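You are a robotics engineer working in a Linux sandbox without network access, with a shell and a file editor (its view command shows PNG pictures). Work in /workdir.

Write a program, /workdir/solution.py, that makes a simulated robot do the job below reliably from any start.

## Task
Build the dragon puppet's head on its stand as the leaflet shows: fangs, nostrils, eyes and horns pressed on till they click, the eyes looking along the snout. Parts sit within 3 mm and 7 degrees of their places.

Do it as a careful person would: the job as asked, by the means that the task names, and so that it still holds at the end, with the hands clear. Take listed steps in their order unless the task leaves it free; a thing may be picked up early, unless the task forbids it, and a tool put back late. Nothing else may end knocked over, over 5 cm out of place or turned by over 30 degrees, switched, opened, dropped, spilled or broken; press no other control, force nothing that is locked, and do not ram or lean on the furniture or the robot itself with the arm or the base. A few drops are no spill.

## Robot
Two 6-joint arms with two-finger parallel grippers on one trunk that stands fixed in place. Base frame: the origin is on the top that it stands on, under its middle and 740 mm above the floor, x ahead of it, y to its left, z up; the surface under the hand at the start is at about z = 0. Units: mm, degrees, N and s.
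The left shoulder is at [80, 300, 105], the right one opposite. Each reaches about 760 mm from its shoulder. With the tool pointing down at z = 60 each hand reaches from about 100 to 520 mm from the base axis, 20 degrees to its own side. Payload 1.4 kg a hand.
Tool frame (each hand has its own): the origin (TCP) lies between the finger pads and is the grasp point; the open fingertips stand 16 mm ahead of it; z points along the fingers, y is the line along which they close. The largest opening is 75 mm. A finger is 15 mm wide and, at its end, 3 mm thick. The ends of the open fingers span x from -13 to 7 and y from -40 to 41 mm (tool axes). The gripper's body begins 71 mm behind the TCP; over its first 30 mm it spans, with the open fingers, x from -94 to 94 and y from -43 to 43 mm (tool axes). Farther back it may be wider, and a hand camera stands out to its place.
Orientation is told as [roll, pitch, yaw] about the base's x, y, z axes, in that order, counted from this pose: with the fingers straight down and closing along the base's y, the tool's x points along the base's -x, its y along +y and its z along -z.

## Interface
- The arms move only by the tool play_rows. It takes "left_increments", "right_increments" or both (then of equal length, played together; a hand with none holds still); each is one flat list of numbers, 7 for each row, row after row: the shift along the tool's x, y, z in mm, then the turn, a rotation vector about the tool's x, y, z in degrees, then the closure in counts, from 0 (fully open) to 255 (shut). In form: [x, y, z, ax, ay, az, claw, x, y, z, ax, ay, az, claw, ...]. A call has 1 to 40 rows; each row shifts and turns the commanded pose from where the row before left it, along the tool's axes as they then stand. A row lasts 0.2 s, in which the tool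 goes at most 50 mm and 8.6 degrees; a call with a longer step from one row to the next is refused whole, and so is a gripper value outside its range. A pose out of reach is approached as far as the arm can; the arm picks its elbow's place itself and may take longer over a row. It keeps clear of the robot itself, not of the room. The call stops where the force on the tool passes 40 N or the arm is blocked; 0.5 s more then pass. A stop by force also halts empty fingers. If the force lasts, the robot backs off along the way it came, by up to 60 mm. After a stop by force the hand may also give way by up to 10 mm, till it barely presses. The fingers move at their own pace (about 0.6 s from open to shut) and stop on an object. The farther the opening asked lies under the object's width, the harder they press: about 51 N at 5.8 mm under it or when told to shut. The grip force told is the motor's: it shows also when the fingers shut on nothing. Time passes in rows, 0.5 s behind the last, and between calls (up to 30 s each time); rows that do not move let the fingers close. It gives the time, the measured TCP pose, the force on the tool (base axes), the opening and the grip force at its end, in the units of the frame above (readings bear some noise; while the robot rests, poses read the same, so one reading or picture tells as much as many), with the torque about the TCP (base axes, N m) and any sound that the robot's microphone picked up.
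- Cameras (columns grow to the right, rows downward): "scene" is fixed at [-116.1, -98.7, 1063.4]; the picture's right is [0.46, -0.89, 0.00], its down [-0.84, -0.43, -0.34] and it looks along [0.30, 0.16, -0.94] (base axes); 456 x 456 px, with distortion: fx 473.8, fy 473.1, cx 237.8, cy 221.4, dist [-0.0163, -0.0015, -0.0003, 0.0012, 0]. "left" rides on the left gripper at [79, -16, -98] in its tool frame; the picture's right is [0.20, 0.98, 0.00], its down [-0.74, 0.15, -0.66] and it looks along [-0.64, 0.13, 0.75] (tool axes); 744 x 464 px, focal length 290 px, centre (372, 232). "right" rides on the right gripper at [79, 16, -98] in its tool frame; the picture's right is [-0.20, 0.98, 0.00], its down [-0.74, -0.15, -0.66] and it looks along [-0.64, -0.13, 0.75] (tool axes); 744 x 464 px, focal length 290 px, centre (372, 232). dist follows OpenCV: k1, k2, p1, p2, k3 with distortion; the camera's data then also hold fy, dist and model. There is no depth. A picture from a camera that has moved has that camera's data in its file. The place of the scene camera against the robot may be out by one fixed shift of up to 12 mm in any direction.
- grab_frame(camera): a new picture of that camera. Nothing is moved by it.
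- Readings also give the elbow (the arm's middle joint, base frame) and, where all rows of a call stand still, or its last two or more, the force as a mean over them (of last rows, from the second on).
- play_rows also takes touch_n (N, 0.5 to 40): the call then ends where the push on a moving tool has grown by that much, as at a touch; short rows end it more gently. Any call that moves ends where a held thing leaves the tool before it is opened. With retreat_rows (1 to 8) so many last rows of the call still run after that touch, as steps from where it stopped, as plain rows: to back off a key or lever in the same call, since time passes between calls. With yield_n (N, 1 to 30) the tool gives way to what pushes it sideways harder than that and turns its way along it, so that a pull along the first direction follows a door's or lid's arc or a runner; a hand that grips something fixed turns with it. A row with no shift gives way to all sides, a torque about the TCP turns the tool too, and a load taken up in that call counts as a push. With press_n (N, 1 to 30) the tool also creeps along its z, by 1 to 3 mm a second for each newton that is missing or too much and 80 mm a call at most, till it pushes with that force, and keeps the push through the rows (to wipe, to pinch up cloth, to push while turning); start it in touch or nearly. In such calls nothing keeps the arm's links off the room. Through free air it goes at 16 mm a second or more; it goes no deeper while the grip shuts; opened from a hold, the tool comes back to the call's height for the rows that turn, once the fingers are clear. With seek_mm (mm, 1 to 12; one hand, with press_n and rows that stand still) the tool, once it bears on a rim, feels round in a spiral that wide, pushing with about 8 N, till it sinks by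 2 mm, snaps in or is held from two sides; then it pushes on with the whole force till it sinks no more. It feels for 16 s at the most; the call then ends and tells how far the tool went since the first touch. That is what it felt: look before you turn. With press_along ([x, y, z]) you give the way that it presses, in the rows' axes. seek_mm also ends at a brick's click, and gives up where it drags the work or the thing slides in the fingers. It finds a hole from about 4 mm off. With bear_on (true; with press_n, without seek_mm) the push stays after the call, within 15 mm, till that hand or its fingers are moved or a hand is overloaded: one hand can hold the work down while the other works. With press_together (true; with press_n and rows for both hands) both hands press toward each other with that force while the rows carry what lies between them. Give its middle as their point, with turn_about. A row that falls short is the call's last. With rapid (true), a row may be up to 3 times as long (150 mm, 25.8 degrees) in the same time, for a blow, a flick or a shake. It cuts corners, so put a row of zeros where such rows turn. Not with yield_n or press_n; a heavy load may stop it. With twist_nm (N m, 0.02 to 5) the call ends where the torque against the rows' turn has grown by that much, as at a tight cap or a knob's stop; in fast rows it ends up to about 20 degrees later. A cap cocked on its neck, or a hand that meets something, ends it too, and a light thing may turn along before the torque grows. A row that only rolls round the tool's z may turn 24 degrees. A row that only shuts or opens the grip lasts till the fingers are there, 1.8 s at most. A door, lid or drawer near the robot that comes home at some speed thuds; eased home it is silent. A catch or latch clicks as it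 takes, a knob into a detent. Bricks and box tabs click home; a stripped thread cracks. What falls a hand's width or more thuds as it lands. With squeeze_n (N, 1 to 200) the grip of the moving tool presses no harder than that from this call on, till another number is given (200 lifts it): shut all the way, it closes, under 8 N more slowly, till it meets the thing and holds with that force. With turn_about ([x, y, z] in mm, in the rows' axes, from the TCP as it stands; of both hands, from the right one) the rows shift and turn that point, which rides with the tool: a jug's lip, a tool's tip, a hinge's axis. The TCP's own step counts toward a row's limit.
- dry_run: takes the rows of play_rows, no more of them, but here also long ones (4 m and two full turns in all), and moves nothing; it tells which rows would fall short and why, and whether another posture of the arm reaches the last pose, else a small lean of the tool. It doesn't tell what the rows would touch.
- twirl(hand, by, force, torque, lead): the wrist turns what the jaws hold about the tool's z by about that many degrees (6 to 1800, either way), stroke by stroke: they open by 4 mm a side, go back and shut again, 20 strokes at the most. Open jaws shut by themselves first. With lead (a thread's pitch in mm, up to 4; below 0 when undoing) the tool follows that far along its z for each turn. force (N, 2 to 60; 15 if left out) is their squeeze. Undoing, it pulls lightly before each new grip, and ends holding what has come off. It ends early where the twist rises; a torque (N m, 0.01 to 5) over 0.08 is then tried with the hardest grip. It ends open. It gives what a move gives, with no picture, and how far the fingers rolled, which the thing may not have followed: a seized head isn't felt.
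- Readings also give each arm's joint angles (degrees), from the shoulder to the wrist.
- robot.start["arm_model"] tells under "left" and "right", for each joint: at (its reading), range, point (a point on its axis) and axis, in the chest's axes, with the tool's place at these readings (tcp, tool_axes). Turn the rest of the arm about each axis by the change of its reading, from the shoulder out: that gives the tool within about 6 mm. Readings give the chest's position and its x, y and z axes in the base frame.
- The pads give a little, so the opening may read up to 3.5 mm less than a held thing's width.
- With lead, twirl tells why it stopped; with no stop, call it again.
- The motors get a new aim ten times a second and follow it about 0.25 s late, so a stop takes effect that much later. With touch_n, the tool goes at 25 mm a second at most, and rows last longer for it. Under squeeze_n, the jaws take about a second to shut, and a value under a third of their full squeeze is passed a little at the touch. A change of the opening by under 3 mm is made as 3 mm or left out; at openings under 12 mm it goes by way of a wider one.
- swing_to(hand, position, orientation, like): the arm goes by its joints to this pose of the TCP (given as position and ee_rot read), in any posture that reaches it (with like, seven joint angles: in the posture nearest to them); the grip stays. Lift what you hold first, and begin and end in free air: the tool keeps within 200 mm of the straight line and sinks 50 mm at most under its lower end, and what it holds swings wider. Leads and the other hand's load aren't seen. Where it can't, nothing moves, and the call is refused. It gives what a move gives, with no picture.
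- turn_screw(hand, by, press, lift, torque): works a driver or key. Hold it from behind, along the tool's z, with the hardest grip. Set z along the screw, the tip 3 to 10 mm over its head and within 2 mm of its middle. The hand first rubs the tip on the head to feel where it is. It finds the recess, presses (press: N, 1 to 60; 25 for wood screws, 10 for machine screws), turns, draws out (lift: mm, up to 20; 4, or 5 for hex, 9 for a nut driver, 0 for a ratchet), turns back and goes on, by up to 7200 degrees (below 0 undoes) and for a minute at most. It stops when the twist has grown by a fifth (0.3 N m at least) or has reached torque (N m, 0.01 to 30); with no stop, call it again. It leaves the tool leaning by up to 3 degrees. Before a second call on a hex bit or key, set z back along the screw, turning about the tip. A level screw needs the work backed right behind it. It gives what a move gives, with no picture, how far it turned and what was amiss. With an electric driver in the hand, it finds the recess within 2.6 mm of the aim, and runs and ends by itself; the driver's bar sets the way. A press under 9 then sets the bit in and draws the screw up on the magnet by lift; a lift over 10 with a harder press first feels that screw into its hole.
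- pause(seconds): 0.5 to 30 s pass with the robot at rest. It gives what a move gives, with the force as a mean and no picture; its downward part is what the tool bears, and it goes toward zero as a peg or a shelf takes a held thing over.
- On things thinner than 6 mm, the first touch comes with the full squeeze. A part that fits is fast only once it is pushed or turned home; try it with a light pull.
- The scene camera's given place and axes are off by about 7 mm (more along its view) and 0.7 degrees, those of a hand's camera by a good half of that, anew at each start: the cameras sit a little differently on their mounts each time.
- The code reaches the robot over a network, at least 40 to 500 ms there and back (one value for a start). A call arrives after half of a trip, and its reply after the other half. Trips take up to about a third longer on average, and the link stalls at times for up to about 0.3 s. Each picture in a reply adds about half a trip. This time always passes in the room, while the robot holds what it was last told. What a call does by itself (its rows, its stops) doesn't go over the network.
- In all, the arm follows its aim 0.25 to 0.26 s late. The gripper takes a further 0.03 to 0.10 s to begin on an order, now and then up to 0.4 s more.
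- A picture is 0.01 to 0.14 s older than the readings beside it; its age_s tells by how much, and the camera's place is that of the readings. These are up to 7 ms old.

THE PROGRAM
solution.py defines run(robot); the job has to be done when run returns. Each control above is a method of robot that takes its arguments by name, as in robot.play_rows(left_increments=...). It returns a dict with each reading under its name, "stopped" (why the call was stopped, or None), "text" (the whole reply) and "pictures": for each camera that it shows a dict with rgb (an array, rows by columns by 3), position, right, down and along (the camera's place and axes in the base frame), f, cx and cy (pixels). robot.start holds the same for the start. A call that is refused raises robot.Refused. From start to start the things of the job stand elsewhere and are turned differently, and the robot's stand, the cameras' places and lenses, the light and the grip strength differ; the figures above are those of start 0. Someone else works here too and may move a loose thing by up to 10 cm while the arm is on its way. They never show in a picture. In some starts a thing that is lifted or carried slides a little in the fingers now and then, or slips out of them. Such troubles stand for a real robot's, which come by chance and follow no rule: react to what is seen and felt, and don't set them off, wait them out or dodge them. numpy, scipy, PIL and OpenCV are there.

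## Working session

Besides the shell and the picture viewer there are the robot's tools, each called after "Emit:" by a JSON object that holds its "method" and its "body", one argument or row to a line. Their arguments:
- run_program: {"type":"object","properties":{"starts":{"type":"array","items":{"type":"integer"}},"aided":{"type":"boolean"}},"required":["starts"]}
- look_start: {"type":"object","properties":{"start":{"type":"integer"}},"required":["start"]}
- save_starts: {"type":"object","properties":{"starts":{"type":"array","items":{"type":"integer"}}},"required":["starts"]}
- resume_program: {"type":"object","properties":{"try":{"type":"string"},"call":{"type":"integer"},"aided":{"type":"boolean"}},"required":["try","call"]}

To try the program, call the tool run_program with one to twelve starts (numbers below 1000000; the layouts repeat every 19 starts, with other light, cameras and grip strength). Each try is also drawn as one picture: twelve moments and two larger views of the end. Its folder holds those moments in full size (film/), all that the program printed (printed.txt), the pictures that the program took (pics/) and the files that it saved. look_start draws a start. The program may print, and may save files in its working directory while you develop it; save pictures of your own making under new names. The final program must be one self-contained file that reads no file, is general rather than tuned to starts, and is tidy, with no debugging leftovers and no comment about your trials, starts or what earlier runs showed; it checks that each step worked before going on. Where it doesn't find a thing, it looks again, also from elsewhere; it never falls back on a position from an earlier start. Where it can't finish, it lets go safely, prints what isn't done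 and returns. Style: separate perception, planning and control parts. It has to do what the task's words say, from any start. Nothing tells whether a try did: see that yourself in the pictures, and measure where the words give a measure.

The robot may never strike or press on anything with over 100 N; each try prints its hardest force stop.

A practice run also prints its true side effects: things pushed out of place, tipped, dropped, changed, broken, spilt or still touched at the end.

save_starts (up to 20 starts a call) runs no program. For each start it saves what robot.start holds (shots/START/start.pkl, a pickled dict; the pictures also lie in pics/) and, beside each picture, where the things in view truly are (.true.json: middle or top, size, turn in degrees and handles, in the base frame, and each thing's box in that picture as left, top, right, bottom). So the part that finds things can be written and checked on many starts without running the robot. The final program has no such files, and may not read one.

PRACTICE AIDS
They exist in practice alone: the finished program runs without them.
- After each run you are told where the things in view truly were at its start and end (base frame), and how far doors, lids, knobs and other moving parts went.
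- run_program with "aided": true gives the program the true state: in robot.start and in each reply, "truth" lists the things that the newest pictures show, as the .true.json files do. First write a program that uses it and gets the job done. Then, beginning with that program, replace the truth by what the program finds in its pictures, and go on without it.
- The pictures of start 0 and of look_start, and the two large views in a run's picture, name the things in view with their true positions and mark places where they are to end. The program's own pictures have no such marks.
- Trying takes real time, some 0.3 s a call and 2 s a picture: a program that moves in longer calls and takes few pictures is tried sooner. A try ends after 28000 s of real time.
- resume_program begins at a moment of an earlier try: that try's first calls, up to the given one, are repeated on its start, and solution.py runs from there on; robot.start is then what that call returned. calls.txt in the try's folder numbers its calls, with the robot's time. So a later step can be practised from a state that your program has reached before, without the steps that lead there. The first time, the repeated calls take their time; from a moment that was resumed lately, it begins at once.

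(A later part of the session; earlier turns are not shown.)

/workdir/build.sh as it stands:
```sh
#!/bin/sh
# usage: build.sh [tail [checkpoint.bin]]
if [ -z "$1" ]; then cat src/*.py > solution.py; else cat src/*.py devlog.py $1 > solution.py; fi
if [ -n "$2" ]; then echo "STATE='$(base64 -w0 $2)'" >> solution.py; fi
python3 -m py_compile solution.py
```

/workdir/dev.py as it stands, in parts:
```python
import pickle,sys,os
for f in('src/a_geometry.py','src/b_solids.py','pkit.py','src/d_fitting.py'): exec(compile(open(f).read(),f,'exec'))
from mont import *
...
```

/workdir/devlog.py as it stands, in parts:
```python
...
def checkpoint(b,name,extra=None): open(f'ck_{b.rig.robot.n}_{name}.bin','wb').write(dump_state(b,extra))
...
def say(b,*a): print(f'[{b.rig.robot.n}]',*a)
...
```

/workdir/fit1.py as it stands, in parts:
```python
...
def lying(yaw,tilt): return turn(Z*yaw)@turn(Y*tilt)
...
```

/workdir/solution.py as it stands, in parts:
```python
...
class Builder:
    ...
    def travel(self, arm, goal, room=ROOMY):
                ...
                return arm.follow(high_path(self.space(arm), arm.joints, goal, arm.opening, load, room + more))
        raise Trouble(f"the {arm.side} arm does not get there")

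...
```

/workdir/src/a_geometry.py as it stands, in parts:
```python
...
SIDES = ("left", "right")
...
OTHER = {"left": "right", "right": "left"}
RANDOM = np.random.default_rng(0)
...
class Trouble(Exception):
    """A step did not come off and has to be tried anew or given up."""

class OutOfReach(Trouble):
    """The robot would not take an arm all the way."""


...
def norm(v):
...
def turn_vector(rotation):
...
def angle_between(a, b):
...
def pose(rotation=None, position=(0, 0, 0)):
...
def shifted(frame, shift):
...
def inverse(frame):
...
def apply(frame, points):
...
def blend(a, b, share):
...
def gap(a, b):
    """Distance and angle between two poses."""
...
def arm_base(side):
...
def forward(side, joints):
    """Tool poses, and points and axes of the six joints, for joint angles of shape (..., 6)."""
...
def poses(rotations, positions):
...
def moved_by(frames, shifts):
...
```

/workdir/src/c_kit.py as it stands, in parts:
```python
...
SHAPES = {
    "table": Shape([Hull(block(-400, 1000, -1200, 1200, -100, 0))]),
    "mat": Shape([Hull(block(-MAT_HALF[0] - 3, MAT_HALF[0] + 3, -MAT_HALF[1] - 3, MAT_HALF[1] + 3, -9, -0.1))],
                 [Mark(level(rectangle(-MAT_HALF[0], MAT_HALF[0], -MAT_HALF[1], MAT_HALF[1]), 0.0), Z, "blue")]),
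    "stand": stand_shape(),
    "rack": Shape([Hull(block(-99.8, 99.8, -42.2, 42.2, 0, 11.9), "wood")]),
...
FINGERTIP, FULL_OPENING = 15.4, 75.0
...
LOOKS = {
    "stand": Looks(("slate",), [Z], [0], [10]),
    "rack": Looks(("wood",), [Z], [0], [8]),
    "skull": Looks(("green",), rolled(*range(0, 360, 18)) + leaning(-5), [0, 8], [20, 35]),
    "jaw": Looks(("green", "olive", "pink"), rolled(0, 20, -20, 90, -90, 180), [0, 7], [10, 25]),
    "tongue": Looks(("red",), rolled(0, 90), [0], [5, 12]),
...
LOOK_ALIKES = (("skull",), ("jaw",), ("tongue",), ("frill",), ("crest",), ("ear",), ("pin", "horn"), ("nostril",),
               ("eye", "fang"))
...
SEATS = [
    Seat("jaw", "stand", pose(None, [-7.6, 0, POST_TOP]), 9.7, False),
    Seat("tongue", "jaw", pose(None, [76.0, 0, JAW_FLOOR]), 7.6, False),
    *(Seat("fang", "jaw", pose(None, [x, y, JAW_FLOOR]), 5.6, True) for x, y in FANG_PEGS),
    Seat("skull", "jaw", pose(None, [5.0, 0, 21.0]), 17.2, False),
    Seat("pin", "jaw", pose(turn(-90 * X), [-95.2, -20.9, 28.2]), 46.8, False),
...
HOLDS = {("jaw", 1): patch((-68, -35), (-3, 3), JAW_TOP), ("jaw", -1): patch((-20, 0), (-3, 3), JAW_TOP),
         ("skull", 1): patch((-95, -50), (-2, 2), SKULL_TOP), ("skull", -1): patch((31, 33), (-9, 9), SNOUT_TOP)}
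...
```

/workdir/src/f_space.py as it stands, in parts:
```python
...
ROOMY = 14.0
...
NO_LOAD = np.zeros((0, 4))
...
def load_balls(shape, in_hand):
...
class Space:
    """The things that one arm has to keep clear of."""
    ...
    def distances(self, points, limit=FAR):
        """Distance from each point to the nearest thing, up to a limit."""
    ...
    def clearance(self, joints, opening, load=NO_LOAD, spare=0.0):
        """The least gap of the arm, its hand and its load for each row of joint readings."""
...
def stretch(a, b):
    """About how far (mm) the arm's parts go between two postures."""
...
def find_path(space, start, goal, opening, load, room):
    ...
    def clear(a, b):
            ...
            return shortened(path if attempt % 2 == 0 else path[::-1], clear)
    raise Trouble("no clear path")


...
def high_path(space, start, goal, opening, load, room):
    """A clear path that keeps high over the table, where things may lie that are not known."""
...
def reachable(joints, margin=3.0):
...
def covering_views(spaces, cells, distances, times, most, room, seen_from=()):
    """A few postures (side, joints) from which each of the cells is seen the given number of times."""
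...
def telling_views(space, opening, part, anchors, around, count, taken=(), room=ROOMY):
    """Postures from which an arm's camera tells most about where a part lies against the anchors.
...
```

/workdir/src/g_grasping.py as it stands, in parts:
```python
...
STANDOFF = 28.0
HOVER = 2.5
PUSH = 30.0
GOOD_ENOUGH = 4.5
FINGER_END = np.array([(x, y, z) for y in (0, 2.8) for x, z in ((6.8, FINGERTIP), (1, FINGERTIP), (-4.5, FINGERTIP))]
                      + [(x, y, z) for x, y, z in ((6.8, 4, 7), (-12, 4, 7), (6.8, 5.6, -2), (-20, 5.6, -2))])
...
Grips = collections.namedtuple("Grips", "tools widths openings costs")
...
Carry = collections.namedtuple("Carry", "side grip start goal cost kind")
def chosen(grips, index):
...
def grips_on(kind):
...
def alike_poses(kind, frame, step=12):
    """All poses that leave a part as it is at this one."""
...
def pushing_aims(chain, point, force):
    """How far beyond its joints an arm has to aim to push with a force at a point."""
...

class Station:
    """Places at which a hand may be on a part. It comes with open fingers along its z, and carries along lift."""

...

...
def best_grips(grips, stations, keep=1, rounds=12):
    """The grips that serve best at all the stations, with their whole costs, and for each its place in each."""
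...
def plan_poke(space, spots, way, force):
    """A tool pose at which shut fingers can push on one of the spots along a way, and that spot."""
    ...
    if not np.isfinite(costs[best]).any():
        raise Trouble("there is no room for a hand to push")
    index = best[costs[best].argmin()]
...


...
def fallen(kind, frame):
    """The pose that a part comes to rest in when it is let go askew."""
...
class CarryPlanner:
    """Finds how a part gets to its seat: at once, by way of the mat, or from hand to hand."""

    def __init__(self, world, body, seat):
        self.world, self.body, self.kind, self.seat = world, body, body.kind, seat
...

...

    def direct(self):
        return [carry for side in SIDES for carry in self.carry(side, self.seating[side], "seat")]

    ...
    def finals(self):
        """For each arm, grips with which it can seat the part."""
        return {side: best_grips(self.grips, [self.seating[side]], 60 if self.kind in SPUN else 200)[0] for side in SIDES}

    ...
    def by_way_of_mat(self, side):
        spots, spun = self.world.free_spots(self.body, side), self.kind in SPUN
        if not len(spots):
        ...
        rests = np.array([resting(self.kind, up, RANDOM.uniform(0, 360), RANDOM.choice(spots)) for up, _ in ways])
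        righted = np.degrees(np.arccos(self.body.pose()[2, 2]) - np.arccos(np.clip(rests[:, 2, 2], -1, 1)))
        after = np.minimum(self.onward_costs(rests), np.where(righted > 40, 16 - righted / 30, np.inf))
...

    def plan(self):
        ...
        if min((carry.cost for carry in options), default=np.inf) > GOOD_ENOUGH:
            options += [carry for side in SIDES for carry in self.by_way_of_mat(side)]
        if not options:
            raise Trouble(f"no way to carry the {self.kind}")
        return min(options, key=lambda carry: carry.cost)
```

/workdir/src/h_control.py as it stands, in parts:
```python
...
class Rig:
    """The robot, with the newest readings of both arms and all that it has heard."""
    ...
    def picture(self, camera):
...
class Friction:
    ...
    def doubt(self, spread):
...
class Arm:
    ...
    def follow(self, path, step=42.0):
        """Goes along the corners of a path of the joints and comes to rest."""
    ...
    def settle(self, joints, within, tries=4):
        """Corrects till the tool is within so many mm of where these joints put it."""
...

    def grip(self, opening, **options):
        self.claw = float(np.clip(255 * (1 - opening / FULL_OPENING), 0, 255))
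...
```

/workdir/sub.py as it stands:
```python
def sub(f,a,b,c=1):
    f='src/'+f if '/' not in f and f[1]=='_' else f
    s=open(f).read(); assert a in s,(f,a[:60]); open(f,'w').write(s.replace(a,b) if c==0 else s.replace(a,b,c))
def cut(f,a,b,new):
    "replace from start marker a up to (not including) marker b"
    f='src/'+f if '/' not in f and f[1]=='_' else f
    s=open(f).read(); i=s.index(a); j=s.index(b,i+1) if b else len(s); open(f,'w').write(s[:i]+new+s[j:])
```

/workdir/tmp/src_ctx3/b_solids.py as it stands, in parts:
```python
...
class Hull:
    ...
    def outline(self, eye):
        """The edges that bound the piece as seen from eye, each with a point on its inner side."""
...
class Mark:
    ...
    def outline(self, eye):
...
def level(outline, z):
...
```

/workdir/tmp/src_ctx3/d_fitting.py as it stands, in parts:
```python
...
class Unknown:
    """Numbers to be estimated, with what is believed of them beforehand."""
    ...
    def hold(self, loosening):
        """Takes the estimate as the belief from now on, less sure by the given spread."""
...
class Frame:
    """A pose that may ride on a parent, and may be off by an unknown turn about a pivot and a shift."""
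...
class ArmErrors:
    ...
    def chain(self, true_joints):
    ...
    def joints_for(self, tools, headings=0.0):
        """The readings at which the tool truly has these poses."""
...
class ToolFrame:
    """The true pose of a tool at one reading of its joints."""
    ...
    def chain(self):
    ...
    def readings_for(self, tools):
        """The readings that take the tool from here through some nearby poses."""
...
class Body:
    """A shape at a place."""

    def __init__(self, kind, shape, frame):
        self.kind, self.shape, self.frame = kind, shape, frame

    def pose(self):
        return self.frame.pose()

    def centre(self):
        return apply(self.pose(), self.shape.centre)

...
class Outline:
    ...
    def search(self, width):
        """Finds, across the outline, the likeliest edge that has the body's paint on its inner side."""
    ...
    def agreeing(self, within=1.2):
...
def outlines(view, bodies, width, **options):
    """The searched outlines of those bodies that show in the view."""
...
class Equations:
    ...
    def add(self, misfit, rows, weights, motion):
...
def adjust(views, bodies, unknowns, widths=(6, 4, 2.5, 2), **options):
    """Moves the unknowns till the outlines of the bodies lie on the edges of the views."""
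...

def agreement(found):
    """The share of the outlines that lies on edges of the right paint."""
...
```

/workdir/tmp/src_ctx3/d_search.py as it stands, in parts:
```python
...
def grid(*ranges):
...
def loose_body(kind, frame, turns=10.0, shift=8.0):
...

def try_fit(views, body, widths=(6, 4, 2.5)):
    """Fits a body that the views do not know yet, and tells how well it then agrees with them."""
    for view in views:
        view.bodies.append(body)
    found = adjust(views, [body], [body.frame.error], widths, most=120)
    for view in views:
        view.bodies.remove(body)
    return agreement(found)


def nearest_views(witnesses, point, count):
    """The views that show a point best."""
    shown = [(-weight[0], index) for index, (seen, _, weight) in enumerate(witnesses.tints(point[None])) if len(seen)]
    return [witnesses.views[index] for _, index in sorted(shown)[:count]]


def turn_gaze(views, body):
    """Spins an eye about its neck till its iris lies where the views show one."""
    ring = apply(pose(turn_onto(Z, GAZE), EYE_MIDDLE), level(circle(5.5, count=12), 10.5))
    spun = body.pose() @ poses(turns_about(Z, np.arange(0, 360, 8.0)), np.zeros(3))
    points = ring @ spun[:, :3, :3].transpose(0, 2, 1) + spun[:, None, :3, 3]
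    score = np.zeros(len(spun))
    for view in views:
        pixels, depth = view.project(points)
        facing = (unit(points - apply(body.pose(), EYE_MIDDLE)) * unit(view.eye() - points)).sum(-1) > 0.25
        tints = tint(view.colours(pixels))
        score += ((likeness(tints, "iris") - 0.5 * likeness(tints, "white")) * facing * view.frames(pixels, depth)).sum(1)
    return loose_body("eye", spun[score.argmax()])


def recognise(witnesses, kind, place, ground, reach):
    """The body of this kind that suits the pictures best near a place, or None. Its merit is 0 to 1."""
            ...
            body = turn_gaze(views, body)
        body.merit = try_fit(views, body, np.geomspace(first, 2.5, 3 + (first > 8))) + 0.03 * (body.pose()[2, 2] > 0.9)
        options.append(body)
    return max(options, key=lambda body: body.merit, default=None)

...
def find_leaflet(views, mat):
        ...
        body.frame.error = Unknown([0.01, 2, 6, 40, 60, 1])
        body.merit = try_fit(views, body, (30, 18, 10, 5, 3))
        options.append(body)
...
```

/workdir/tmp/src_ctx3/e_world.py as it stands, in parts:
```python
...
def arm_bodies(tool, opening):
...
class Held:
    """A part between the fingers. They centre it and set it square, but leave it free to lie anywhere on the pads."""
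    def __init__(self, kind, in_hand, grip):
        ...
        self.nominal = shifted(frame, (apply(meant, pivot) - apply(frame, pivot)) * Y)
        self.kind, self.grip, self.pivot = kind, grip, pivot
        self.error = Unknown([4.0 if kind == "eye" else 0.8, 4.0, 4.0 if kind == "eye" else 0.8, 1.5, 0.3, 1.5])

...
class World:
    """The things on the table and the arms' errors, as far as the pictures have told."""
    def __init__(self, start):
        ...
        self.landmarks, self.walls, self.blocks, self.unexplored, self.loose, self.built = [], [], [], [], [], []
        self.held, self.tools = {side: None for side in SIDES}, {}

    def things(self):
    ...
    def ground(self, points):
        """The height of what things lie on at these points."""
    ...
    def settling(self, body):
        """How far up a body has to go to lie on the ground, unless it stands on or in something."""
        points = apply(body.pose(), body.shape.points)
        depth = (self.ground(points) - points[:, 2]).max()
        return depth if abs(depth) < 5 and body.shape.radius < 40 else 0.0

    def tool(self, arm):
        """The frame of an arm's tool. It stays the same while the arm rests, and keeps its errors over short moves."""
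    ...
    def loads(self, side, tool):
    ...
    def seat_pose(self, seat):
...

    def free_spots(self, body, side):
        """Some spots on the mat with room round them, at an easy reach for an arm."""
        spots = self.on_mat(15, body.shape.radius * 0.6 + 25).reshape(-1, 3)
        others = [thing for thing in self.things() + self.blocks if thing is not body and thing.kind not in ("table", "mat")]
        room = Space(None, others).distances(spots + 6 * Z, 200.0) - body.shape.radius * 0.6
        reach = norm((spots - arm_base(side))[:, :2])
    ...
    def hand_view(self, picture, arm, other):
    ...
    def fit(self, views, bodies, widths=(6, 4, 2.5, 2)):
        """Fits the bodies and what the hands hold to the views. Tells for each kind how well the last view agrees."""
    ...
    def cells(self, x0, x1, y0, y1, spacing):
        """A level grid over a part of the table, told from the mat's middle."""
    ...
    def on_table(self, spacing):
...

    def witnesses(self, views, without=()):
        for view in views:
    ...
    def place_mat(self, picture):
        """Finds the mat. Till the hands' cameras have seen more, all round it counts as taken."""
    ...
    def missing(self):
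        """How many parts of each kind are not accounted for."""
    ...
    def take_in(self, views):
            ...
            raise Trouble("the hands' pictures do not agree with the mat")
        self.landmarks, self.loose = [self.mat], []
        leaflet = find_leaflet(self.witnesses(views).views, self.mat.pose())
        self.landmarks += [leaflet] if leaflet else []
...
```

```bash
cd /workdir && cat > src/i_job.py <<'EOF'


# ======================================================================
# Control: moves that go by what the cameras see
# ======================================================================

class Hands:
    """Both arms at work in the world."""

    def __init__(self, robot):
        self.rig, self.world = Rig(robot), World(robot.start)
        self.arms = self.rig.arms

    def other(self, arm):
        return self.arms[OTHER[arm.side]]

    def space(self, arm, without=()):
        return self.world.space(arm.side, self.other(arm), without)

    def tool(self, arm):
        return self.world.tool(arm).pose()

    def look(self, arm):
        return self.world.hand_view(self.rig.picture(arm.side), arm, self.other(arm))

    def travel(self, arm, goal, room=ROOMY):
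        held = self.world.held[arm.side]
        load = load_balls(SHAPES[held.kind], held.in_hand()) if held else NO_LOAD
        for more in (0, 8, 14):
            with contextlib.suppress(OutOfReach):
                return arm.follow(high_path(self.space(arm), arm.joints, goal, arm.opening, load, room + more))
        raise Trouble(f"the {arm.side} arm does not get there")

    def travel_to(self, arm, tool):
        self.travel(arm, self.world.errors[arm.side].joints_for(tool))

    def glide(self, arm, corners, within=None, step=3.0):
        """Takes the tool in straight lines through some poses. In free air it can settle within so many mm."""
        corners = [self.tool(arm)] + corners
        path = self.world.tool(arm).readings_for(np.array([
            blend(a, b, share) for a, b in zip(corners, corners[1:])
            for share in np.linspace(0, 1, int(max(gap(a, b)[0], 3 * gap(a, b)[1]) / step) + 2)[1:]]))
        arm.glide(path, free=within is not None)
        if within:
            arm.settle(path[-1], within)

    def park(self, arm, room=ROOMY):
        """Folds an arm up, turned as far outward as there is room for."""
        options = np.array([[-heading, -15.0, 70.0, 70.0, 90.0, 0.0] for heading in range(70, -1, -10)])
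        if stretch(options, arm.joints).min() > 20:
            self.travel(arm, options[np.argmax(self.space(arm).clearance(options, FULL_OPENING) > 30)], room)

    def tour(self, stops, room=ROOMY):
        """Takes a picture at each of the postures that can be got to, one arm after the other."""
        views = []
        for side, arm in self.arms.items():
            left = [joints for whose, joints in stops if whose == side]
            if left:
                self.park(self.other(arm), room)
            while left:
                with contextlib.suppress(NoWay):
                    self.travel(arm, left.pop(int(np.argmin(stretch(np.array(left), arm.joints)))), room)
                    views.append(self.look(arm))
        if not views:
            raise Trouble("no place to look from")
        return views

    def back_out(self, arm, opening):
        """Opens the fingers and draws them back."""
        arm.grip(opening)
        self.world.held[arm.side] = None
        arm.friction.doubt(0.5)
        self.glide(arm, [self.tool(arm) @ pose(None, -STANDOFF * Z)])

    def let_go(self, arm):
        self.back_out(arm, self.world.held[arm.side].grip.openings)

    def close_on(self, arm, body, grip, views):
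        """Takes hold of a part, looking again on the way there."""
        world = self.world

        def tool_at(back):
            return shifted(body.pose(), max(world.settling(body), -0.5) * Z) @ grip.tools @ pose(None, -back * Z)

        arm.grip(grip.openings)
        backs = STANDOFF + np.arange(0, 50, 8)
        postures = world.errors[arm.side].joints_for(np.array([tool_at(back) for back in backs]))
        room = np.minimum(self.space(arm).clearance(postures, arm.opening), 7)
        best = np.argmax(np.where(reachable(postures, 1), room, -np.inf))
        self.travel(arm, postures[best])
        try:
            for stages, within in (((backs[best], 12), 1.0), ((12, 0), 0.5), ((0,), 0.4)):
                views = views + [self.look(arm)]
                found = world.fit(views, [body])
                if stages[0] > 12 and gone(found, views[-1], body):
                    raise Trouble(f"the {body.kind} is no longer there")
                if len(stages) > 1 or gap(self.tool(arm), tool_at(0))[0] > 0.7:
                    self.glide(arm, [tool_at(back) for back in stages], within)
            in_hand = inverse(self.tool(arm)) @ body.pose()
            arm.grip(0)
            if not arm.holds(grip.widths):
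                raise Trouble(f"the {body.kind} is not in the grip")
        except Trouble:
            self.back_out(arm, grip.openings)
            raise
        world.take(arm.side, body, Held(body.kind, in_hand, grip))

    def set_down(self, arm, goal):
        """Puts the held part on the mat."""
        world, held = self.world, self.world.held[arm.side]

        def tool_at(height):
            return shifted(goal, height * Z) @ inverse(held.in_hand())

        self.travel_to(arm, tool_at(20))
        world.fit([self.look(arm)], [])
        self.glide(arm, [tool_at(5)], 1.0)
        self.glide(arm, [tool_at(-2.5)], step=1.5)
        world.loose.append(loose_body(held.kind, fallen(held.kind, self.tool(arm) @ held.in_hand())))
        self.let_go(arm)

    @contextlib.contextmanager
    def pushing(self, arm, point, way):
        """Gives a function that sets how hard the arm pushes at a point along a way. Afterwards the push ends."""
        joints, start = arm.joints.copy(), self.tool(arm)
        on_tool = apply(inverse(start), point)

        def push(force):
            arm.push(arm.joints, pushing_aims(self.world.tool(arm).chain(), apply(self.tool(arm), on_tool), force * way))
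            return (apply(self.tool(arm), on_tool) - point) @ way

        try:
            yield push
        finally:
            arm.push(joints, np.zeros(6))

    @contextlib.contextmanager
    def bearing_on(self, arm, base, spots, way, force):
        """Pushes on one of some spots of a base with shut fingers. Spots and way are told in its axes."""
        way = base.pose()[:3, :3] @ way
        tool, spot = plan_poke(self.space(arm), apply(base.pose(), spots), way, force)
        tool, spot = inverse(base.pose()) @ tool, apply(inverse(base.pose()), spot)
        arm.grip(0)
        self.travel_to(arm, shifted(base.pose() @ tool, -STANDOFF * way))
        self.world.fit([self.look(arm)], [base])
        try:
            self.glide(arm, [shifted(base.pose() @ tool, -4 * way)], 1.0)
            self.glide(arm, [shifted(base.pose() @ tool, 2 * way)], step=2)
            with self.pushing(arm, apply(base.pose(), spot), way) as push:
                push(force)
                yield
        finally:
            self.glide(arm, [shifted(self.tool(arm), -STANDOFF * way)])


class Fitting:
    """The putting of a held part into its seat. Its goal is told in the axes of the seat's base."""

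    def __init__(self, hands, arm, seat, goal):
        self.hands, self.world, self.arm, self.seat, self.goal = hands, hands.world, arm, seat, goal
        self.helper, self.base, self.held = hands.other(arm), hands.world.base(seat), hands.world.held[arm.side]
        self.views = []
        hands.rig.sounds.clear()

    def place(self):
        return self.base.pose() @ self.goal

    def tool_at(self, height, aside=0 * Z):
        return self.place() @ pose(None, height * Z + aside) @ inverse(self.held.in_hand())

    def offset(self):
        """The part's pose as told from its goal."""
        return inverse(self.place()) @ self.hands.tool(self.arm) @ self.held.in_hand()

    def height(self):
        return self.offset()[2, 3]

    def clicked(self):
        return "snap" in self.hands.rig.sounds

    def watch(self, arms, widths=(4, 2.5, 2)):
        self.views = self.views[-4:] + [self.hands.look(arm) for arm in arms]
        return self.world.fit(self.views, [self.base], widths)

    def align(self):
        """Brings the part just over its seat, watched by both hands' cameras."""
        hands, world, height = self.hands, self.world, self.seat.depth + HOVER
        hands.travel_to(self.arm, self.tool_at(height + 8))
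        self.watch([self.arm], (14, 9, 6, 4, 2.5))
        part = self.views[0].loads[0]
        around = world.things() + arm_bodies(world.tool(self.arm), self.arm.opening) + [part]
        for joints in telling_views(hands.space(self.helper), self.helper.opening, part, [self.base], around, 3, self.views, 28):
            with contextlib.suppress(NoWay):
                hands.travel(self.helper, joints)
                break
        self.watch([self.helper], (9, 6, 4, 2.5))
        for _ in range(4):
            hands.glide(self.arm, [self.tool_at(height)], 0.45)
            self.watch([self.arm, self.helper])
            if norm(self.offset()[:2, 3]) < 0.7 and norm(turn_vector(self.offset())) < 1.2:
                break

    def wiggle(self, height):
        """Rubs the part round about on what it has caught on."""
        turns = np.linspace(0, 3, 25)
        spiral = level(np.c_[np.cos(2 * math.pi * turns), np.sin(2 * math.pi * turns)] * (1 + turns[:, None]), 0.0)
        self.hands.glide(self.arm, [self.tool_at(height, aside) for aside in [*spiral, 0 * Z]])

    def lower(self):
        """Lowers the part into its seat as far as it goes with a light push."""
        wiggled = False
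        while self.height() > 2.4:
            before = min(self.height(), self.seat.depth)
            aim = max(before - 6, -2)
            self.hands.glide(self.arm, [self.tool_at(aim)], step=2)
            if self.height() > max(before - 2, 2.4):
                if wiggled:
                    break
                self.wiggle(aim)
                wiggled = True

    def withdraw(self):
        self.hands.glide(self.arm, [self.tool_at(self.seat.depth + HOVER + 8, self.offset()[:3, 3] * [1, 1, 0])])

    def press(self):
        """Presses the part home, harder and harder, while the other hand keeps the head from tipping."""
        hands, place, to_go = self.hands, self.place(), max(self.height(), 0)
        with contextlib.ExitStack() as stack:
            spots = self.world.holding_spots(self.seat)
            if len(spots):
                stack.enter_context(hands.bearing_on(self.helper, self.base, spots, -Z, HOLD_DOWN))
            point = apply(hands.tool(self.arm) @ self.held.in_hand(), self.held.pivot)
            push = stack.enter_context(hands.pushing(self.arm, point, -place[:3, 2]))
            for force in (7, 12, 17, 22, 27, 31, 34) if self.seat.clicks else (6, 10, 14, 18):
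                sunk = push(force) - to_go
                if self.clicked() or sunk > (3 + 0.7 * force if self.seat.clicks else 0.25 * force):
                    break


# ======================================================================
# The job
# ======================================================================

class Builder(Hands):
    """Puts the head together, step by step."""

    def sweep(self, cells, distances, times, most, obstacles=()):
        """Views that show each of the cells several times."""
        for arm in self.arms.values():
            self.park(arm, 22)
        spaces = {side: self.space(arm) for side, arm in self.arms.items()}
        return self.tour(covering_views(spaces, cells.reshape(-1, 3), distances, times, most, 26, obstacles), 22)

    def survey(self):
        self.world.place_mat(self.rig.robot.start["pictures"]["scene"])
        self.world.take_in(self.sweep(self.world.cells(-250, 190, -540, 541, 35), (230, 330), 4, 22))

    def seek(self, kind):
        """Looks for a kind where a part was last seen or lost, and then all over the table."""
        world = self.world
        while not world.lying(kind):
            if not world.trails:
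                world.search(self.sweep(world.open_cells(world.on_table(30)), (190, 300), 3, 24, world.things()),
                             world.on_table(5))
                break
            trail = world.trails.pop()
            world.search(self.sweep(world.open_cells(world.round_about(trail, 25)), (170, 260), 4, 7, world.things()),
                         world.round_about(trail, 4))
        if not world.lying(kind):
            raise Trouble(f"no {kind} is in sight")

    def inspect(self, arm, body):
        """Looks at a loose part from near by. Gives the part as found anew, and the views."""
        world, views = self.world, []
        self.park(self.other(arm))
        for count in (3, 2, 2):
            postures = telling_views(self.space(arm), arm.opening, body, [], world.things(), count, views)
            views += self.tour([(arm.side, joints) for joints in postures])
            body = world.review(body, views)
            if body.sure:
                break
        return body, views

    def fetch(self, seat):
        """Picks up a part for a seat."""
        world = self.world
        self.seek(seat.kind)
        cost, side, body = min(((*CarryPlanner(world, seat, body).outlook(), body) for body in world.lying(seat.kind)),
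                               key=lambda option: option[0])
        body, views = self.inspect(self.arms[side], body)
        if body.kind != seat.kind:
            return
        carry = CarryPlanner(world, seat, body).plan()
        arm = self.arms[carry.side]
        body.frame = loose_body(body.kind, carry.start, 5.0, 3.0).frame
        self.park(self.other(arm))
        self.close_on(arm, body, carry.grip, views)
        world.held[arm.side].carry = carry
        self.glide(arm, [shifted(self.tool(arm), 22 * Z)])
        arm.friction.doubt(0.5)

    def deliver(self, arm, seat):
        """Takes the held part to its seat, or to where it can be gripped better."""
        world, held = self.world, self.world.held[arm.side]
        carry, held.carry = held.carry or CarryPlanner(world, seat, side=arm.side).plan(), None
        held.tries += 1
        if carry.kind == "mat":
            return self.set_down(arm, carry.goal)
        fitting = Fitting(self, arm, seat, inverse(world.base(seat).pose()) @ carry.goal)
        fitting.align()
        try:
            fitting.lower()
            if fitting.height() > seat.depth - 2:
                raise Trouble(f"the {seat.kind} does not go in")
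        except Trouble:
            fitting.withdraw()
            raise
        self.finish(fitting, leverage(world.tool(arm).chain(), fitting.place()) < 0.55)

    def regrip(self, body):
        """Takes hold of a part that sits on its seat, to press it home."""
        world, seat = self.world, body.seat
        carry = CarryPlanner(world, seat, body).plan_press()
        arm = self.arms[carry.side]
        goal = inverse(world.base(seat).pose()) @ carry.goal
        body.frame = loose_body(body.kind, carry.start, 1.5, 1.5).frame
        self.park(self.other(arm))
        self.close_on(arm, body, carry.grip, [])
        self.finish(Fitting(self, arm, seat, goal), True)

    def finish(self, fitting, suited):
        """Presses a part home if it needs that and the grip is suited, lets go of it and looks how it sits."""
        world, seat, arm = self.world, fitting.seat, fitting.arm
        try:
            if suited and (not fitting.clicked() if seat.clicks else fitting.height() > 1.2):
                fitting.press()
        finally:
            body = world.set_on(seat, fitting.goal)
            self.let_go(arm)
            body.home = fitting.clicked()
        world.check(body, [self.look(arm), self.look(fitting.helper)])

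    def advance(self, seat):
        """Does the next thing that a seat needs."""
        holders = [arm for arm in self.arms.values() if self.world.held[arm.side]]
        if holders:
            self.deliver(holders[0], seat)
        elif self.world.on_seat(seat):
            self.regrip(self.world.on_seat(seat))
        else:
            self.fetch(seat)

    def notice_losses(self):
        for side, arm in self.arms.items():
            held = self.world.held[side]
            if held and not arm.holds(held.grip.widths):
                self.world.lose(side, self.tool(arm)[:3, 3])
                arm.grip(held.grip.openings)

    def mount(self, seat):
        for _ in range(14):
            try:
                self.notice_losses()
                self.advance(seat)
            except Trouble as trouble:
                print(f"{seat.kind}: {trouble}")
            if self.world.on_seat(seat) and self.world.on_seat(seat).home:
                return
        raise Trouble(f"the {seat.kind} is not in place")


def run(robot):
    builder = Builder(robot)
    builder.survey()
    for seat in SEATS:
        builder.mount(seat)
EOF
cat > e1.py <<'EOF'
from sub import *
sub('a_geometry.py','''class OutOfReach(Trouble):
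    """The robot would not take an arm all the way."""
''','''class NoWay(Trouble):
    """No way was found to where an arm should go."""


class OutOfReach(Trouble):
    """The robot would not take an arm all the way."""
''')
sub('f_space.py','raise Trouble("no clear path")','raise NoWay("no clear path")')
sub('i_job.py','raise Trouble(f"the {arm.side} arm does not get there")','raise NoWay(f"the {arm.side} arm does not get there")')
sub('h_control.py','''    def grip(self''','''    def holds(self, width):
        return max(width - 4.5, 1.0) < self.opening < width + 2.0

    def grip(self''')
sub('d_fitting.py','''    """A shape at a place."""

    def __init__(self, kind, shape, frame):
        self.kind, self.shape, self.frame = kind, shape, frame
''','''    """A shape at a place.

    A part also has the merit with which it was recognised, and tells whether its pose is sure,
    on which seat it sits and whether it is home there.
    """
    merit, sure, seat, home = 0.0, True, None, False

    def __init__(self, kind, shape, frame):
        self.kind, self.shape, self.frame = kind, shape, frame
''')
sub('d_fitting.py','''def agreement(found):''','''def gone(found, view, body):
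    """Whether a view that should show a body shows nothing of it."""
    own = [outline for outline in found if outline.view is view and outline.body is body]
    return sum(len(outline.trust) for outline in own) > 15 and agreement(own) < 0.1


def agreement(found):''')
cut('d_search.py','def try_fit','def nearest_views','''def try_fit(views, body, widths=(6, 4, 2.5)):
    """Fits a body that the views do not know yet, and gives its outlines. The views stay as they were."""
    plays = [view.tool.play for view in views]
    before = [play.value for play in plays]
    for view in views:
        view.bodies.append(body)
    found = adjust(views, [body], [body.frame.error] + plays, widths, most=120)
    for view, play, value in zip(views, plays, before):
        view.bodies.remove(body)
        play.value = value
    return found


def afloat(body, ground):
    """How far a body's lowest point is over the ground."""
    points = apply(body.pose(), body.shape.points)
    return (points[:, 2] - ground(points)).min()


def rate(views, body, ground, widths):
    """Fits a body and sets its merit: how well it agrees with the views and lies as such a thing does."""
    found = try_fit(views, body, widths)
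    astray = min(abs(afloat(body, ground) - lift) for lift in LOOKS[body.kind].lifts)
    body.merit = agreement(found) + 0.03 * (body.pose()[2, 2] > 0.9) - 0.03 * np.clip(astray - 2.5, 0, 5)
    body.sure = body.kind != "eye" or sum((o.agreeing() & (o.paints == "iris")).sum() for o in found) > 14
    return body


''')
cut('d_search.py','        body.merit = try_fit(views, body, np.geom','    return max(options','''        options.append(rate(views, body, ground, np.geomspace(first, 2.5, 3 + (first > 8))))
''')
sub('d_search.py','body.merit = try_fit(views, body, (30, 18, 10, 5, 3))','body.merit = agreement(try_fit(views, body, (30, 18, 10, 5, 3)))')
sub('e_world.py','''        self.landmarks, self.loose = [self.mat], []
''','''        for view in views:
            view.tool.play.hold([0.02] * 6)
        self.landmarks, self.loose = [self.mat], []
''')
sub('e_world.py','''        self.kind, self.grip, self.pivot = kind, grip, pivot
''','''        self.kind, self.grip, self.pivot, self.carry, self.tries = kind, grip, pivot, None, 0
''')
sub('e_world.py','''        self.held, self.tools = {side: None for side in SIDES}, {}
''','''        self.held, self.tools, self.trails = {side: None for side in SIDES}, {}, []
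''')
cut('e_world.py','        points = apply(body.pose(), body.shape.points)\n        depth','    def tool(','''        depth = -afloat(body, self.ground)
        return depth if abs(depth) < 5 and body.shape.radius < 40 else 0.0

''')
sub('e_world.py','''    def free_spots(''','''    def lying(self, kind):
        return [body for body in self.loose if body.kind == kind]

    def on_seat(self, seat):
        return next((body for body in self.built if body.seat is seat), None)

    def holding_spots(self, seat):
        """Where the seat's base has to be held down while a part is pressed on, if that would tip it."""
        beyond = apply(inverse(self.stand.pose()), self.seat_pose(seat)[:3, 3])[0]
        return HOLDS[seat.base, np.sign(beyond)] if abs(beyond) > 66 and seat.kind != "pin" else []

    def take(self, side, body, held):
        (self.built if body.seat else self.loose).remove(body)
        self.held[side] = held

    def lose(self, side, place):
        self.held[side] = None
        self.trails.append(place)

    def set_on(self, seat, goal):
        frame = Frame(goal, Unknown([1.0] * 6), SHAPES[seat.kind].centre, self.base(seat).frame)
        self.built.append(Body(seat.kind, SHAPES[seat.kind], frame))
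        self.built[-1].seat = seat
        return self.built[-1]

    def check(self, body, views):
        """Looks how a part sits on its seat. One that sits wrong counts as loose again."""
        seat, base = body.seat, self.base(body.seat)
        body.frame.error = Unknown([3.0] * 3 + [2.0] * 3)
        found = self.fit(views, [body, base])
        merit = agreement([outline for outline in found if outline.body is body])
        turned, moved = body.frame.error.value[:3], body.frame.error.value[3:]
        print("CHECK", seat.kind, round(merit, 2), turned.round(1), moved.round(1), base.frame.error.value.round(1))
        body.frame.error = Unknown([1.0] * 6)
        if not seat.clicks:
            body.home = merit > 0.25 and norm(moved) < 2.2 and norm(turned) < 5

    def review(self, body, views):
        """Recognises a loose part anew in near views, as whichever of its look-alikes suits them best."""
        self.loose.remove(body)
        witnesses, place = self.witnesses(views), body.centre() * [1, 1, 0] + self.ground(body.centre()[None])[0] * Z
        same = loose_body(body.kind, body.pose(), 8.0, 4.0)
        options = [rate(views, turn_gaze(views, same) if body.kind == "eye" else same, self.ground, (12, 8, 5, 3, 2))]
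        if options[0].merit < 0.65:
            options += [recognise(witnesses, kind, place, self.ground, 8 + 0.4 * body.shape.radius)
                        for kind in next(kinds for kinds in LOOK_ALIKES if body.kind in kinds)]
        print("REVIEW", [(o.kind, round(o.merit, 2), o.pose()[2, 2].round(2), o.sure) for o in options if o])
        best = max(filter(None, options), key=lambda option: option.merit + 0.03 * (option is options[0]))
        if best.merit < 0.3:
            self.trails.append(place)
            raise Trouble(f"the {body.kind} is not where it was")
        if not self.missing()[best.kind] and self.lying(best.kind):
            mistaken = min(self.lying(best.kind), key=lambda other: other.merit)
            self.loose.remove(mistaken)
            self.trails.append(mistaken.centre())
        self.loose.append(best)
        witnesses.add(best)
        self.fit(views, [best], (3, 2))
        return best

    def free_spots(''')
sub('e_world.py','''    def witnesses(''','''    def round_about(self, place, spacing):
        span = np.arange(-135, 136, spacing)
        return grid(span + place[0], span + place[1], [0.0])[:, :, 0]

    def open_cells(self, cells):
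        """Points just over those of the cells that are on the table and free of known things."""
        points = cells.reshape(-1, 3) + (self.ground(cells.reshape(-1, 3))[:, None] + 8) * Z
        return points[Space(None, self.things() + self.walls + list(self.pedestals.values())).distances(points) > 4]

    def witnesses(''')
# planner
sub('g_grasping.py','''PUSH = 30.0
''','''PUSH = 30.0
HOLD_DOWN = 14.0
''')
sub('g_grasping.py','''class Station:''','''def leverage(chain, place):
    """How far (degrees a newton) the wrist has to aim beyond itself to press a part home."""
    return norm(pushing_aims(chain, place[..., :3, 3], -place[..., :3, 2])[..., 3:])


class Station:''')
cut('g_grasping.py','    def __init__(self, world, body, seat):','    def direct','''    def __init__(self, world, seat, body=None, side=None):
        """It plans for a body that is yet to be gripped, or for what the hand on one side holds."""
        self.world, self.body, self.kind, self.seat = world, body, seat.kind, seat
        self.spaces = {each: world.space(each, without=[body]) for each in SIDES}
        goal = world.seat_pose(seat)
        self.seating = {each: Station(space, alike_poses(self.kind, goal), (seat.depth + HOVER + 8) * goal[:3, 2],
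                                      0.9 if body else -0.3, 0.5 * PUSH) for each, space in self.spaces.items()}
        if body:
            self.grips, self.start, self.may_seat = grips_on(self.kind), body.pose(), body.sure
            self.starts = alike_poses(self.kind, self.start)
            self.picking = {each: [Station(space, moved_by(self.starts, world.settling(body) * Z), 20 * Z)]
                            for each, space in self.spaces.items()}
        else:
            held = world.held[side]
            self.grips = Grips(*(np.array([field]) for field in held.grip._replace(tools=inverse(held.in_hand()), costs=0.0)))
            self.start, self.may_seat = world.tools[side].pose() @ held.in_hand(), held.tries < 2
            self.starts, self.picking = self.start[None], {side: []}

    def carry(self, side, station, kind):
        grips, places = best_grips(self.grips, self.picking[side] + [station])
        return [Carry(side, chosen(grips, 0), self.starts[places[0][0] if self.body else 0], station.places[goal],
                      grips.costs[0], kind) for goal in places[-1]]

''')
sub('g_grasping.py','''return [carry for side in SIDES for carry in self.carry(side, self.seating[side], "seat")]''','''return [carry for side in self.picking if self.may_seat for carry in self.carry(side, self.seating[side], "seat")]

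    def outlook(self):
        """About what it costs to bring the body to its seat, and which arm will go for it."""
        nearer = min(SIDES, key=lambda side: norm(self.start[:3, 3] - arm_base(side)))
        return min([(carry.cost, carry.side) for carry in self.direct()] + [(20.0, nearer)])''')
sub('g_grasping.py','best_grips(self.grips, [self.seating[side]], 60','best_grips(grips_on(self.kind), [self.seating[side]], 60')
sub('g_grasping.py','self.world.free_spots(self.body, side)','self.world.free_spots(self.kind, side, self.body)')
sub('g_grasping.py','np.arccos(self.body.pose()[2, 2])','np.arccos(np.clip(self.start[2, 2], -1, 1))')
sub('g_grasping.py','for side in SIDES for carry in self.by_way_of_mat','for side in self.picking for carry in self.by_way_of_mat')
sub('g_grasping.py','''        return min(options, key=lambda carry: carry.cost)''','''        return min(options, key=lambda carry: carry.cost)

    def plan_press(self):
        """A grip in which to press the body home, such that the other hand can hold the head down."""
        options, goals = [], alike_poses(self.kind, self.world.seat_pose(self.seat))
        for side, space in self.spaces.items():
            grips, (places,) = best_grips(self.grips, [Station(space, goals, 0 * Z, 0.9, 3 * PUSH)], 4)
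            options += [Carry(side, chosen(grips, k), self.start @ inverse(self.body.frame.nominal) @ self.seat.pose
                              @ inverse(self.world.seat_pose(self.seat)) @ goals[place], goals[place], grips.costs[k], "seat")
                        for k, place in enumerate(places)]
        for carry in sorted(options, key=lambda carry: carry.cost + RANDOM.random()):
            if self.can_hold_down(carry):
                return carry
        raise Trouble(f"no way to press the {self.kind}")

    def can_hold_down(self, carry):
        spots, errors = self.world.holding_spots(self.seat), self.spaces[carry.side].errors
        if not len(spots):
            return True
        arm = arm_bodies(ToolFrame(errors, errors.joints_for(carry.goal @ carry.grip.tools), 0.0), carry.grip.widths)
        space = self.spaces[OTHER[carry.side]]
        with contextlib.suppress(NoWay):
            return plan_poke(Space(space.errors, space.bodies + arm), apply(self.world.base(self.seat).pose(), spots), -Z, HOLD_DOWN)''')
sub('g_grasping.py','raise Trouble("there is no room for a hand to push")','raise NoWay("there is no room for a hand to push")')
sub('g_grasping.py','''Carry(side, chosen(grips, k), self.start @ inverse(self.body.frame.nominal) @ self.seat.pose
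                              @ inverse(self.world.seat_pose(self.seat)) @ goals[place], goals[place], grips.costs[k], "seat")''','''Carry(side, chosen(grips, k), goals[place] @ pose(None, Z), goals[place], grips.costs[k], "seat")''')
sub('e_world.py','def free_spots(self, body, side):','def free_spots(self, kind, side, without):')
sub('e_world.py','body.shape.radius * 0.6 + 25','SHAPES[kind].radius * 0.6 + 25')
sub('e_world.py','if thing is not body and','if thing is not without and')
sub('e_world.py','200.0) - body.shape.radius * 0.6','200.0) - SHAPES[kind].radius * 0.6')
EOF
python3 e1.py && cat > tail_a.py <<'EOF'
def _wrap(cls,name,after=None,before=None):
    f=getattr(cls,name)
    def g(s,*a,**k):
        if before: before(s,*a)
        r=f(s,*a,**k)
        if after: after(s,r,*a)
        return r
    setattr(cls,name,g)
_B=[None]
def _show(f,tag):
    o=f.offset(); say(f.hands,' ',tag,o[:3,3].round(1),turn_vector(o).round(1),'F',f.arm.force.round(),f.hands.rig.sounds or '')
def _plan(s,c,*a): say(_B[0],s.kind,c.side,c.kind,round(c.cost,1),'lean',round(angle_between((c.start@c.grip.tools)[:3,2],-Z)),round(angle_between((c.goal@c.grip.tools)[:3,2],-Z)),'at',c.start[:3,3].round())
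_wrap(Fitting,'align',lambda f,r:_show(f,'aligned')); _wrap(Fitting,'lower',lambda f,r:_show(f,'lowered')); _wrap(Fitting,'wiggle',lambda f,r,h:_show(f,'wiggled'))
_wrap(Fitting,'press',lambda f,r:(_show(f,'pressed'),print('    ',*_P),_P.clear()))
_P=[]
_wrap(Arm,'push',lambda s,r,*a:_P.append(f'{s.side[0]}{norm(s.force):.0f}@{forward(s.side,s.joints)[0][2,3]:.1f}'))
_wrap(CarryPlanner,'plan',_plan); _wrap(CarryPlanner,'plan_press',_plan)
_wrap(Builder,'advance',before=lambda b,seat:checkpoint(b,f's{SEATS.index(seat) if 0 else [i for i,s in enumerate(SEATS) if s is seat][0]}'))
def through(b,last=99):
    _B[0]=b; w=b.world
    if not hasattr(w,'trails'):
        w.trails=[]
        for x,s in zip(w.built,SEATS): x.seat=s; x.home=True
    if w.stand is None: b.survey()
    for seat in SEATS[:last+1]:
        if not (w.on_seat(seat) and w.on_seat(seat).home): b.mount(seat)
EOF
cat tail_a.py - > tail_b.py <<'EOF'
@guarded
def run(b,extra):
    through(b,7)
EOF
./build.sh tail_b.py runs/022_start0/ck_371_built.bin; export OMP_NUM_THREADS=1 OPENBLAS_NUM_THREADS=1; cat s1.py | head -40; (time python3 s1.py 0) 2>&1 | tail -12
```

```text
from dv import *
import json
def load(k):
    st,sc,sh=pickle.load(open(sorted(glob.glob(f'runs/*_start{k}/survey.pkl'))[-1],'rb'))
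    w=World(st); w.place_mat(st['pictures']['scene'])
    vs=[w.hand_view(r['pictures'][s],NS(**a[s]),NS(**a[OTHER[s]])) for r,s,a in sh]
    return w,vs
def truths(k):
    out={}
    for f in glob.glob(f'shots/{k%19}/pics/*.true.json'):
        for t in json.load(open(f))['things']: out[tuple(t['centre'])]=(t['name'].split()[-1],t)
    return list(out.values())
if __name__=='__main__':
  for k in map(int,sys.argv[1:]):
    w,vs=load(k); t=time.time(); w.take_in(vs); m=w.mat.pose(); off=m[:3,3]-[350,[t for n,t in truths(k) if n=="crest"][0]["centre"][1]+240,9]
    T=truths(k); s=''
    for b in w.loose:
        c=[(norm(b.centre()-off-t_['centre']),t_) for n,t_ in T if n==b.kind]; d,tt=min(c,key=lambda o:o[0]) if c else (99,None)
        tilt=angle_between(b.pose()[:3,2],Z)
        s+=f" {b.kind[:3]}{b.merit*100:.0f}"+(f"[{(b.centre()-off).round()}]" if d>12 else f"(d{d:.0f})" if d>3.5 else '')+(f"(tilt {tilt:.0f}/{tt['tilt']})" if d<12 and abs(tilt-tt['tilt'])>7 and b.kind!='pin' else '')
    print(k,f'{time.time()-t:.0f}s',len(w.loose),[f'{b.kind[:2]}{b.merit:.2f}' for b in w.landmarks[1:]],s,'MISSING',[(kd,n-sum(b.kind==kd for b in w.loose)) for kd,n in COUNTS.items() if sum(b.kind==kd for b in w.loose)<n])
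    print('    blocks',*[f'{(b.pose()[:3,3]-m[:3,3])[:2].round()}{(b.shape.high-b.shape.low).round()}' for b in w.blocks])
    for v in vs: v.image=None
    pickle.dump(dict(off=off,err={s:[u.value for u in e.unknowns] for s,e in w.errors.items()},mat=m,land=[(b.kind,b.pose()) for b in w.landmarks[1:]],loose=[(b.kind,b.pose()) for b in w.loose],blocks=[(b.shape.points,b.pose()) for b in w.blocks]),open(f'tmp/w{k}.pkl','wb'))
def restore(k):
    w,vs=load(k); d=pickle.load(open(f'tmp/w{k}.pkl','rb'))
    for s,e in w.errors.items():
        for u,v in zip(e.unknowns,d['err'][s]): u.value=v
    w.mat.frame.nominal=d['mat']; w.balance(vs)
    w.landmarks+=[loose_body(kd,p) for kd,p in d['land']]; w.loose=[loose_body(kd,p) for kd,p in d['loose']]; w.stand=[b for b in w.landmarks if b.kind=='stand'][0]
    w.witnesses(vs); adjust(vs,w.landmarks[:1]+w.loose,[v.tool.play for v in vs],(4,2.5))
    return w,vs,d['off']
0 36s 18 ['le0.55', 'st0.73', 'ra0.69']  sku62 jaw77 ton83(d4) fri61(d4) cre80 ear92(d4) ear84(d4) hor92[[ 251. -208.   16.]] hor85 pin84 nos73 nos50(d4) fan82 fan80 eye70(d4) fan67 fan47[[517. 384.   7.]] eye39(d6) MISSING []
    blocks [ -97. -115.][27. 30. 29.] [ -68. -116.][11. 29. 26.] [ 72. 358.][32. 38. 17.] [ 66. 187.][11. 44. 14.] [109. 172.][33. 14. 17.]

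real	0m36.995s
user	0m36.521s
sys	0m0.452s
```

```bash
cd /workdir
tail -c 300 solution.py | head -c 100; echo; grep -c "class Fitting" solution.py; ls runs | tail -3
```

```text
Mllmb4MJWzstf3WaD4x9FkMDzAt7Zg8koY2r6rY1ZnC2yeOsx7/9JG8HpIa8Mu+Xqw4uiyD+cnJgJO5Xon07YsqnkING+67L8s/g
1
020_start0
021_start0
022_start0
```

Emit:
{"method": "resume_program", "body": {
  "try": "022_start0",
  "call": 371
}}

```text
start 0: the program ran to its end; ended at 1323 s after 195 calls; force stops 0; side effects: none; picture: runs/023_start0/film.png
truly, at the start (base frame, mm): lower jaw middle [345.0, 372.0, 28.0], turned -90.0 degrees; red tongue middle [198.0, 429.0, 14.0], turned -120.0 degrees; dragon skull middle [440.0, 379.0, 44.0], turned -90.0 degrees; yellow locking pin middle [328.0, -61.0, 15.0], turned -108.0 degrees; orange snout crest middle [410.0, -145.0, 31.0], turned -90.0 degrees; red neck frill middle [465.0, -195.0, 48.0], turned -90.0 degrees; purple ear middle [410.0, -220.0, 36.0], turned -90.0 degrees; purple ear middle [410.0, -270.0, 36.0], turned -90.0 degrees; white fang middle [298.0, 338.0, 15.0], turned -34.0 degrees; white fang middle [217.0, 43.0, 15.0], turned 46.0 degrees; white fang middle [208.0, 295.0, 15.0], turned -4.0 degrees; lime nostril middle [151.0, -183.0, 6.0], turned 71.0 degrees; round eye middle [358.0, -363.0, 13.0], turned 84.0 degrees; yellow horn middle [295.0, -100.0, 15.0], turned 65.0 degrees; lime nostril middle [328.0, -162.0, 15.0], turned 37.0 degrees; round eye middle [338.0, -268.0, 22.0], turned -21.0 degrees
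truly, at the end (base frame, mm): lower jaw middle [371.0, 87.0, 83.0], turned -90.0 degrees; red tongue middle [371.0, 163.0, 87.0], turned -90.0 degrees; dragon skull middle [371.0, 91.0, 117.0], turned -90.0 degrees; yellow locking pin middle [360.0, -8.0, 92.0], turned 66.0 degrees; orange snout crest middle [410.0, -145.0, 31.0], turned -90.0 degrees; red neck frill middle [465.0, -195.0, 48.0], turned -90.0 degrees; purple ear middle [410.0, -220.0, 36.0], turned -90.0 degrees; purple ear middle [410.0, -270.0, 36.0], turned -90.0 degrees; white fang middle [387.0, 183.0, 91.0], turned 48.0 degrees; white fang middle [354.0, 183.0, 91.0], turned 46.0 degrees; white fang middle [387.0, 143.0, 91.0], turned 56.0 degrees; white fang middle [354.0, 143.0, 91.0], turned -153.0 degrees; lime nostril middle [151.0, -183.0, 6.0], turned 71.0 degrees; yellow horn middle [295.0, -100.0, 15.0], turned 65.0 degrees; head stand middle [370.0, 95.0, 42.0], turned -90.0 degrees; blue felt board middle [350.0, 95.0, 15.0], turned -90.0 degrees
REVIEW [('fang', np.float64(0.12), np.float64(0.95), True), ('eye', np.float64(0.13), np.float64(0.98), np.False_), ('fang', np.float64(0.44), np.float64(0.01), True)]
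[380] fang left mat 4.2 lean 3 5 at [515. 390.   4.]
REVIEW [('fang', np.float64(0.8), np.float64(0.01), True)]
[413] fang left seat 3.3 lean 15 74 at [273. 417.  14.]
[434]   aligned [-0.6 -0.2  8.6] [-0.  -0.1 -0.3] F [ 2. -0.  0.] 
[437]   wiggled [-1.4 -0.3  2.5] [0.8 1.  0.8] F [-4.  1.  1.] 
[438]   lowered [-1.1 -0.2  2.6] [0.7 0.8 0.5] F [-2. -1.  1.] 
CHECK fang 0.43 [-0.4 -0.1  0.1] [0.1 0.4 2. ] [ 0.   0.3 -0.3  0.  -0.8 -0.5]
[442] fang left seat 2.7 lean 9 9 at [351. 190.  82.]
[474]   pressed [-1.2  0.7  1.2] [ 0.1 -0.6  0.6] F [-0.  1.  1.] ['snap']
     r13@125.5 l7@105.4 l12@104.5 l17@103.7 l21@102.1 l1@106.0 r2@129.7
CHECK fang 0.62 [ 0.1 -0.5 -0.1] [0.2 0.2 0.5] [ 0.2 -0.  -0.1 -0.3  1.4 -0. ]
REVIEW [('skull', np.float64(0.55), np.float64(1.0), True), ('skull', np.float64(0.29), np.float64(0.39), True)]
[485] skull left seat 0.9 lean 13 13 at [430. 388.  11.]
[504]   aligned [ 0.5 -0.1 20.5] [-0.4 -0.1 -0. ] F [-1.  1. -2.] 
[507]   lowered [-0.4 -0.7 -0.3] [-0.3  0.  -0.1] F [ 1. -1. -0.] 
CHECK skull 0.48 [-0.1 -0.  -0.1] [-0.3 -0.1 -0.3] [ 0.4  0.  -0.3 -1.6  0.1 -0.4]
REVIEW [('pin', np.float64(0.61), np.float64(0.1), True), ('pin', np.float64(0.6), np.float64(0.1), True), ('horn', np.float64(0.28), np.float64(-0.11), True)]
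[520] pin right seat 2.3 lean 3 84 at [354. -65.  12.]
[553]   aligned [-0.4  0.5 49.7] [ 0.   0.3 -0. ] F [-0. -1.  1.] 
[562]   lowered [-0.4 -0.4 -1.2] [ 0.1 -0.1 -0.2] F [-1. -0.  0.] 
CHECK pin 0.72 [ 0.4  0.6 -0.8] [-0.1 -0.1 -0.7] [ 0.   0.2  0.3 -0.7  0.8  0.3]
cpu 15 calls 566
```

```bash
cd /workdir && python3 - <<'EOF'
from sub import *
sub('e_world.py','''print("REVIEW", [(o.kind, round(o.merit, 2), o.pose()[2, 2].round(2), o.sure) for o in options if o])''','''print("REVIEW", *[f"{o.kind}{o.merit * 100:.0f}/{o.pose()[2, 2]:.1f}{'' if o.sure else '?'}" for o in options if o])''')
EOF
sed -i 's/through(b,7)/through(b)/' tail_b.py && ./build.sh tail_b.py runs/023_start0/ck_566_end.bin
```

```text
(no output)
```

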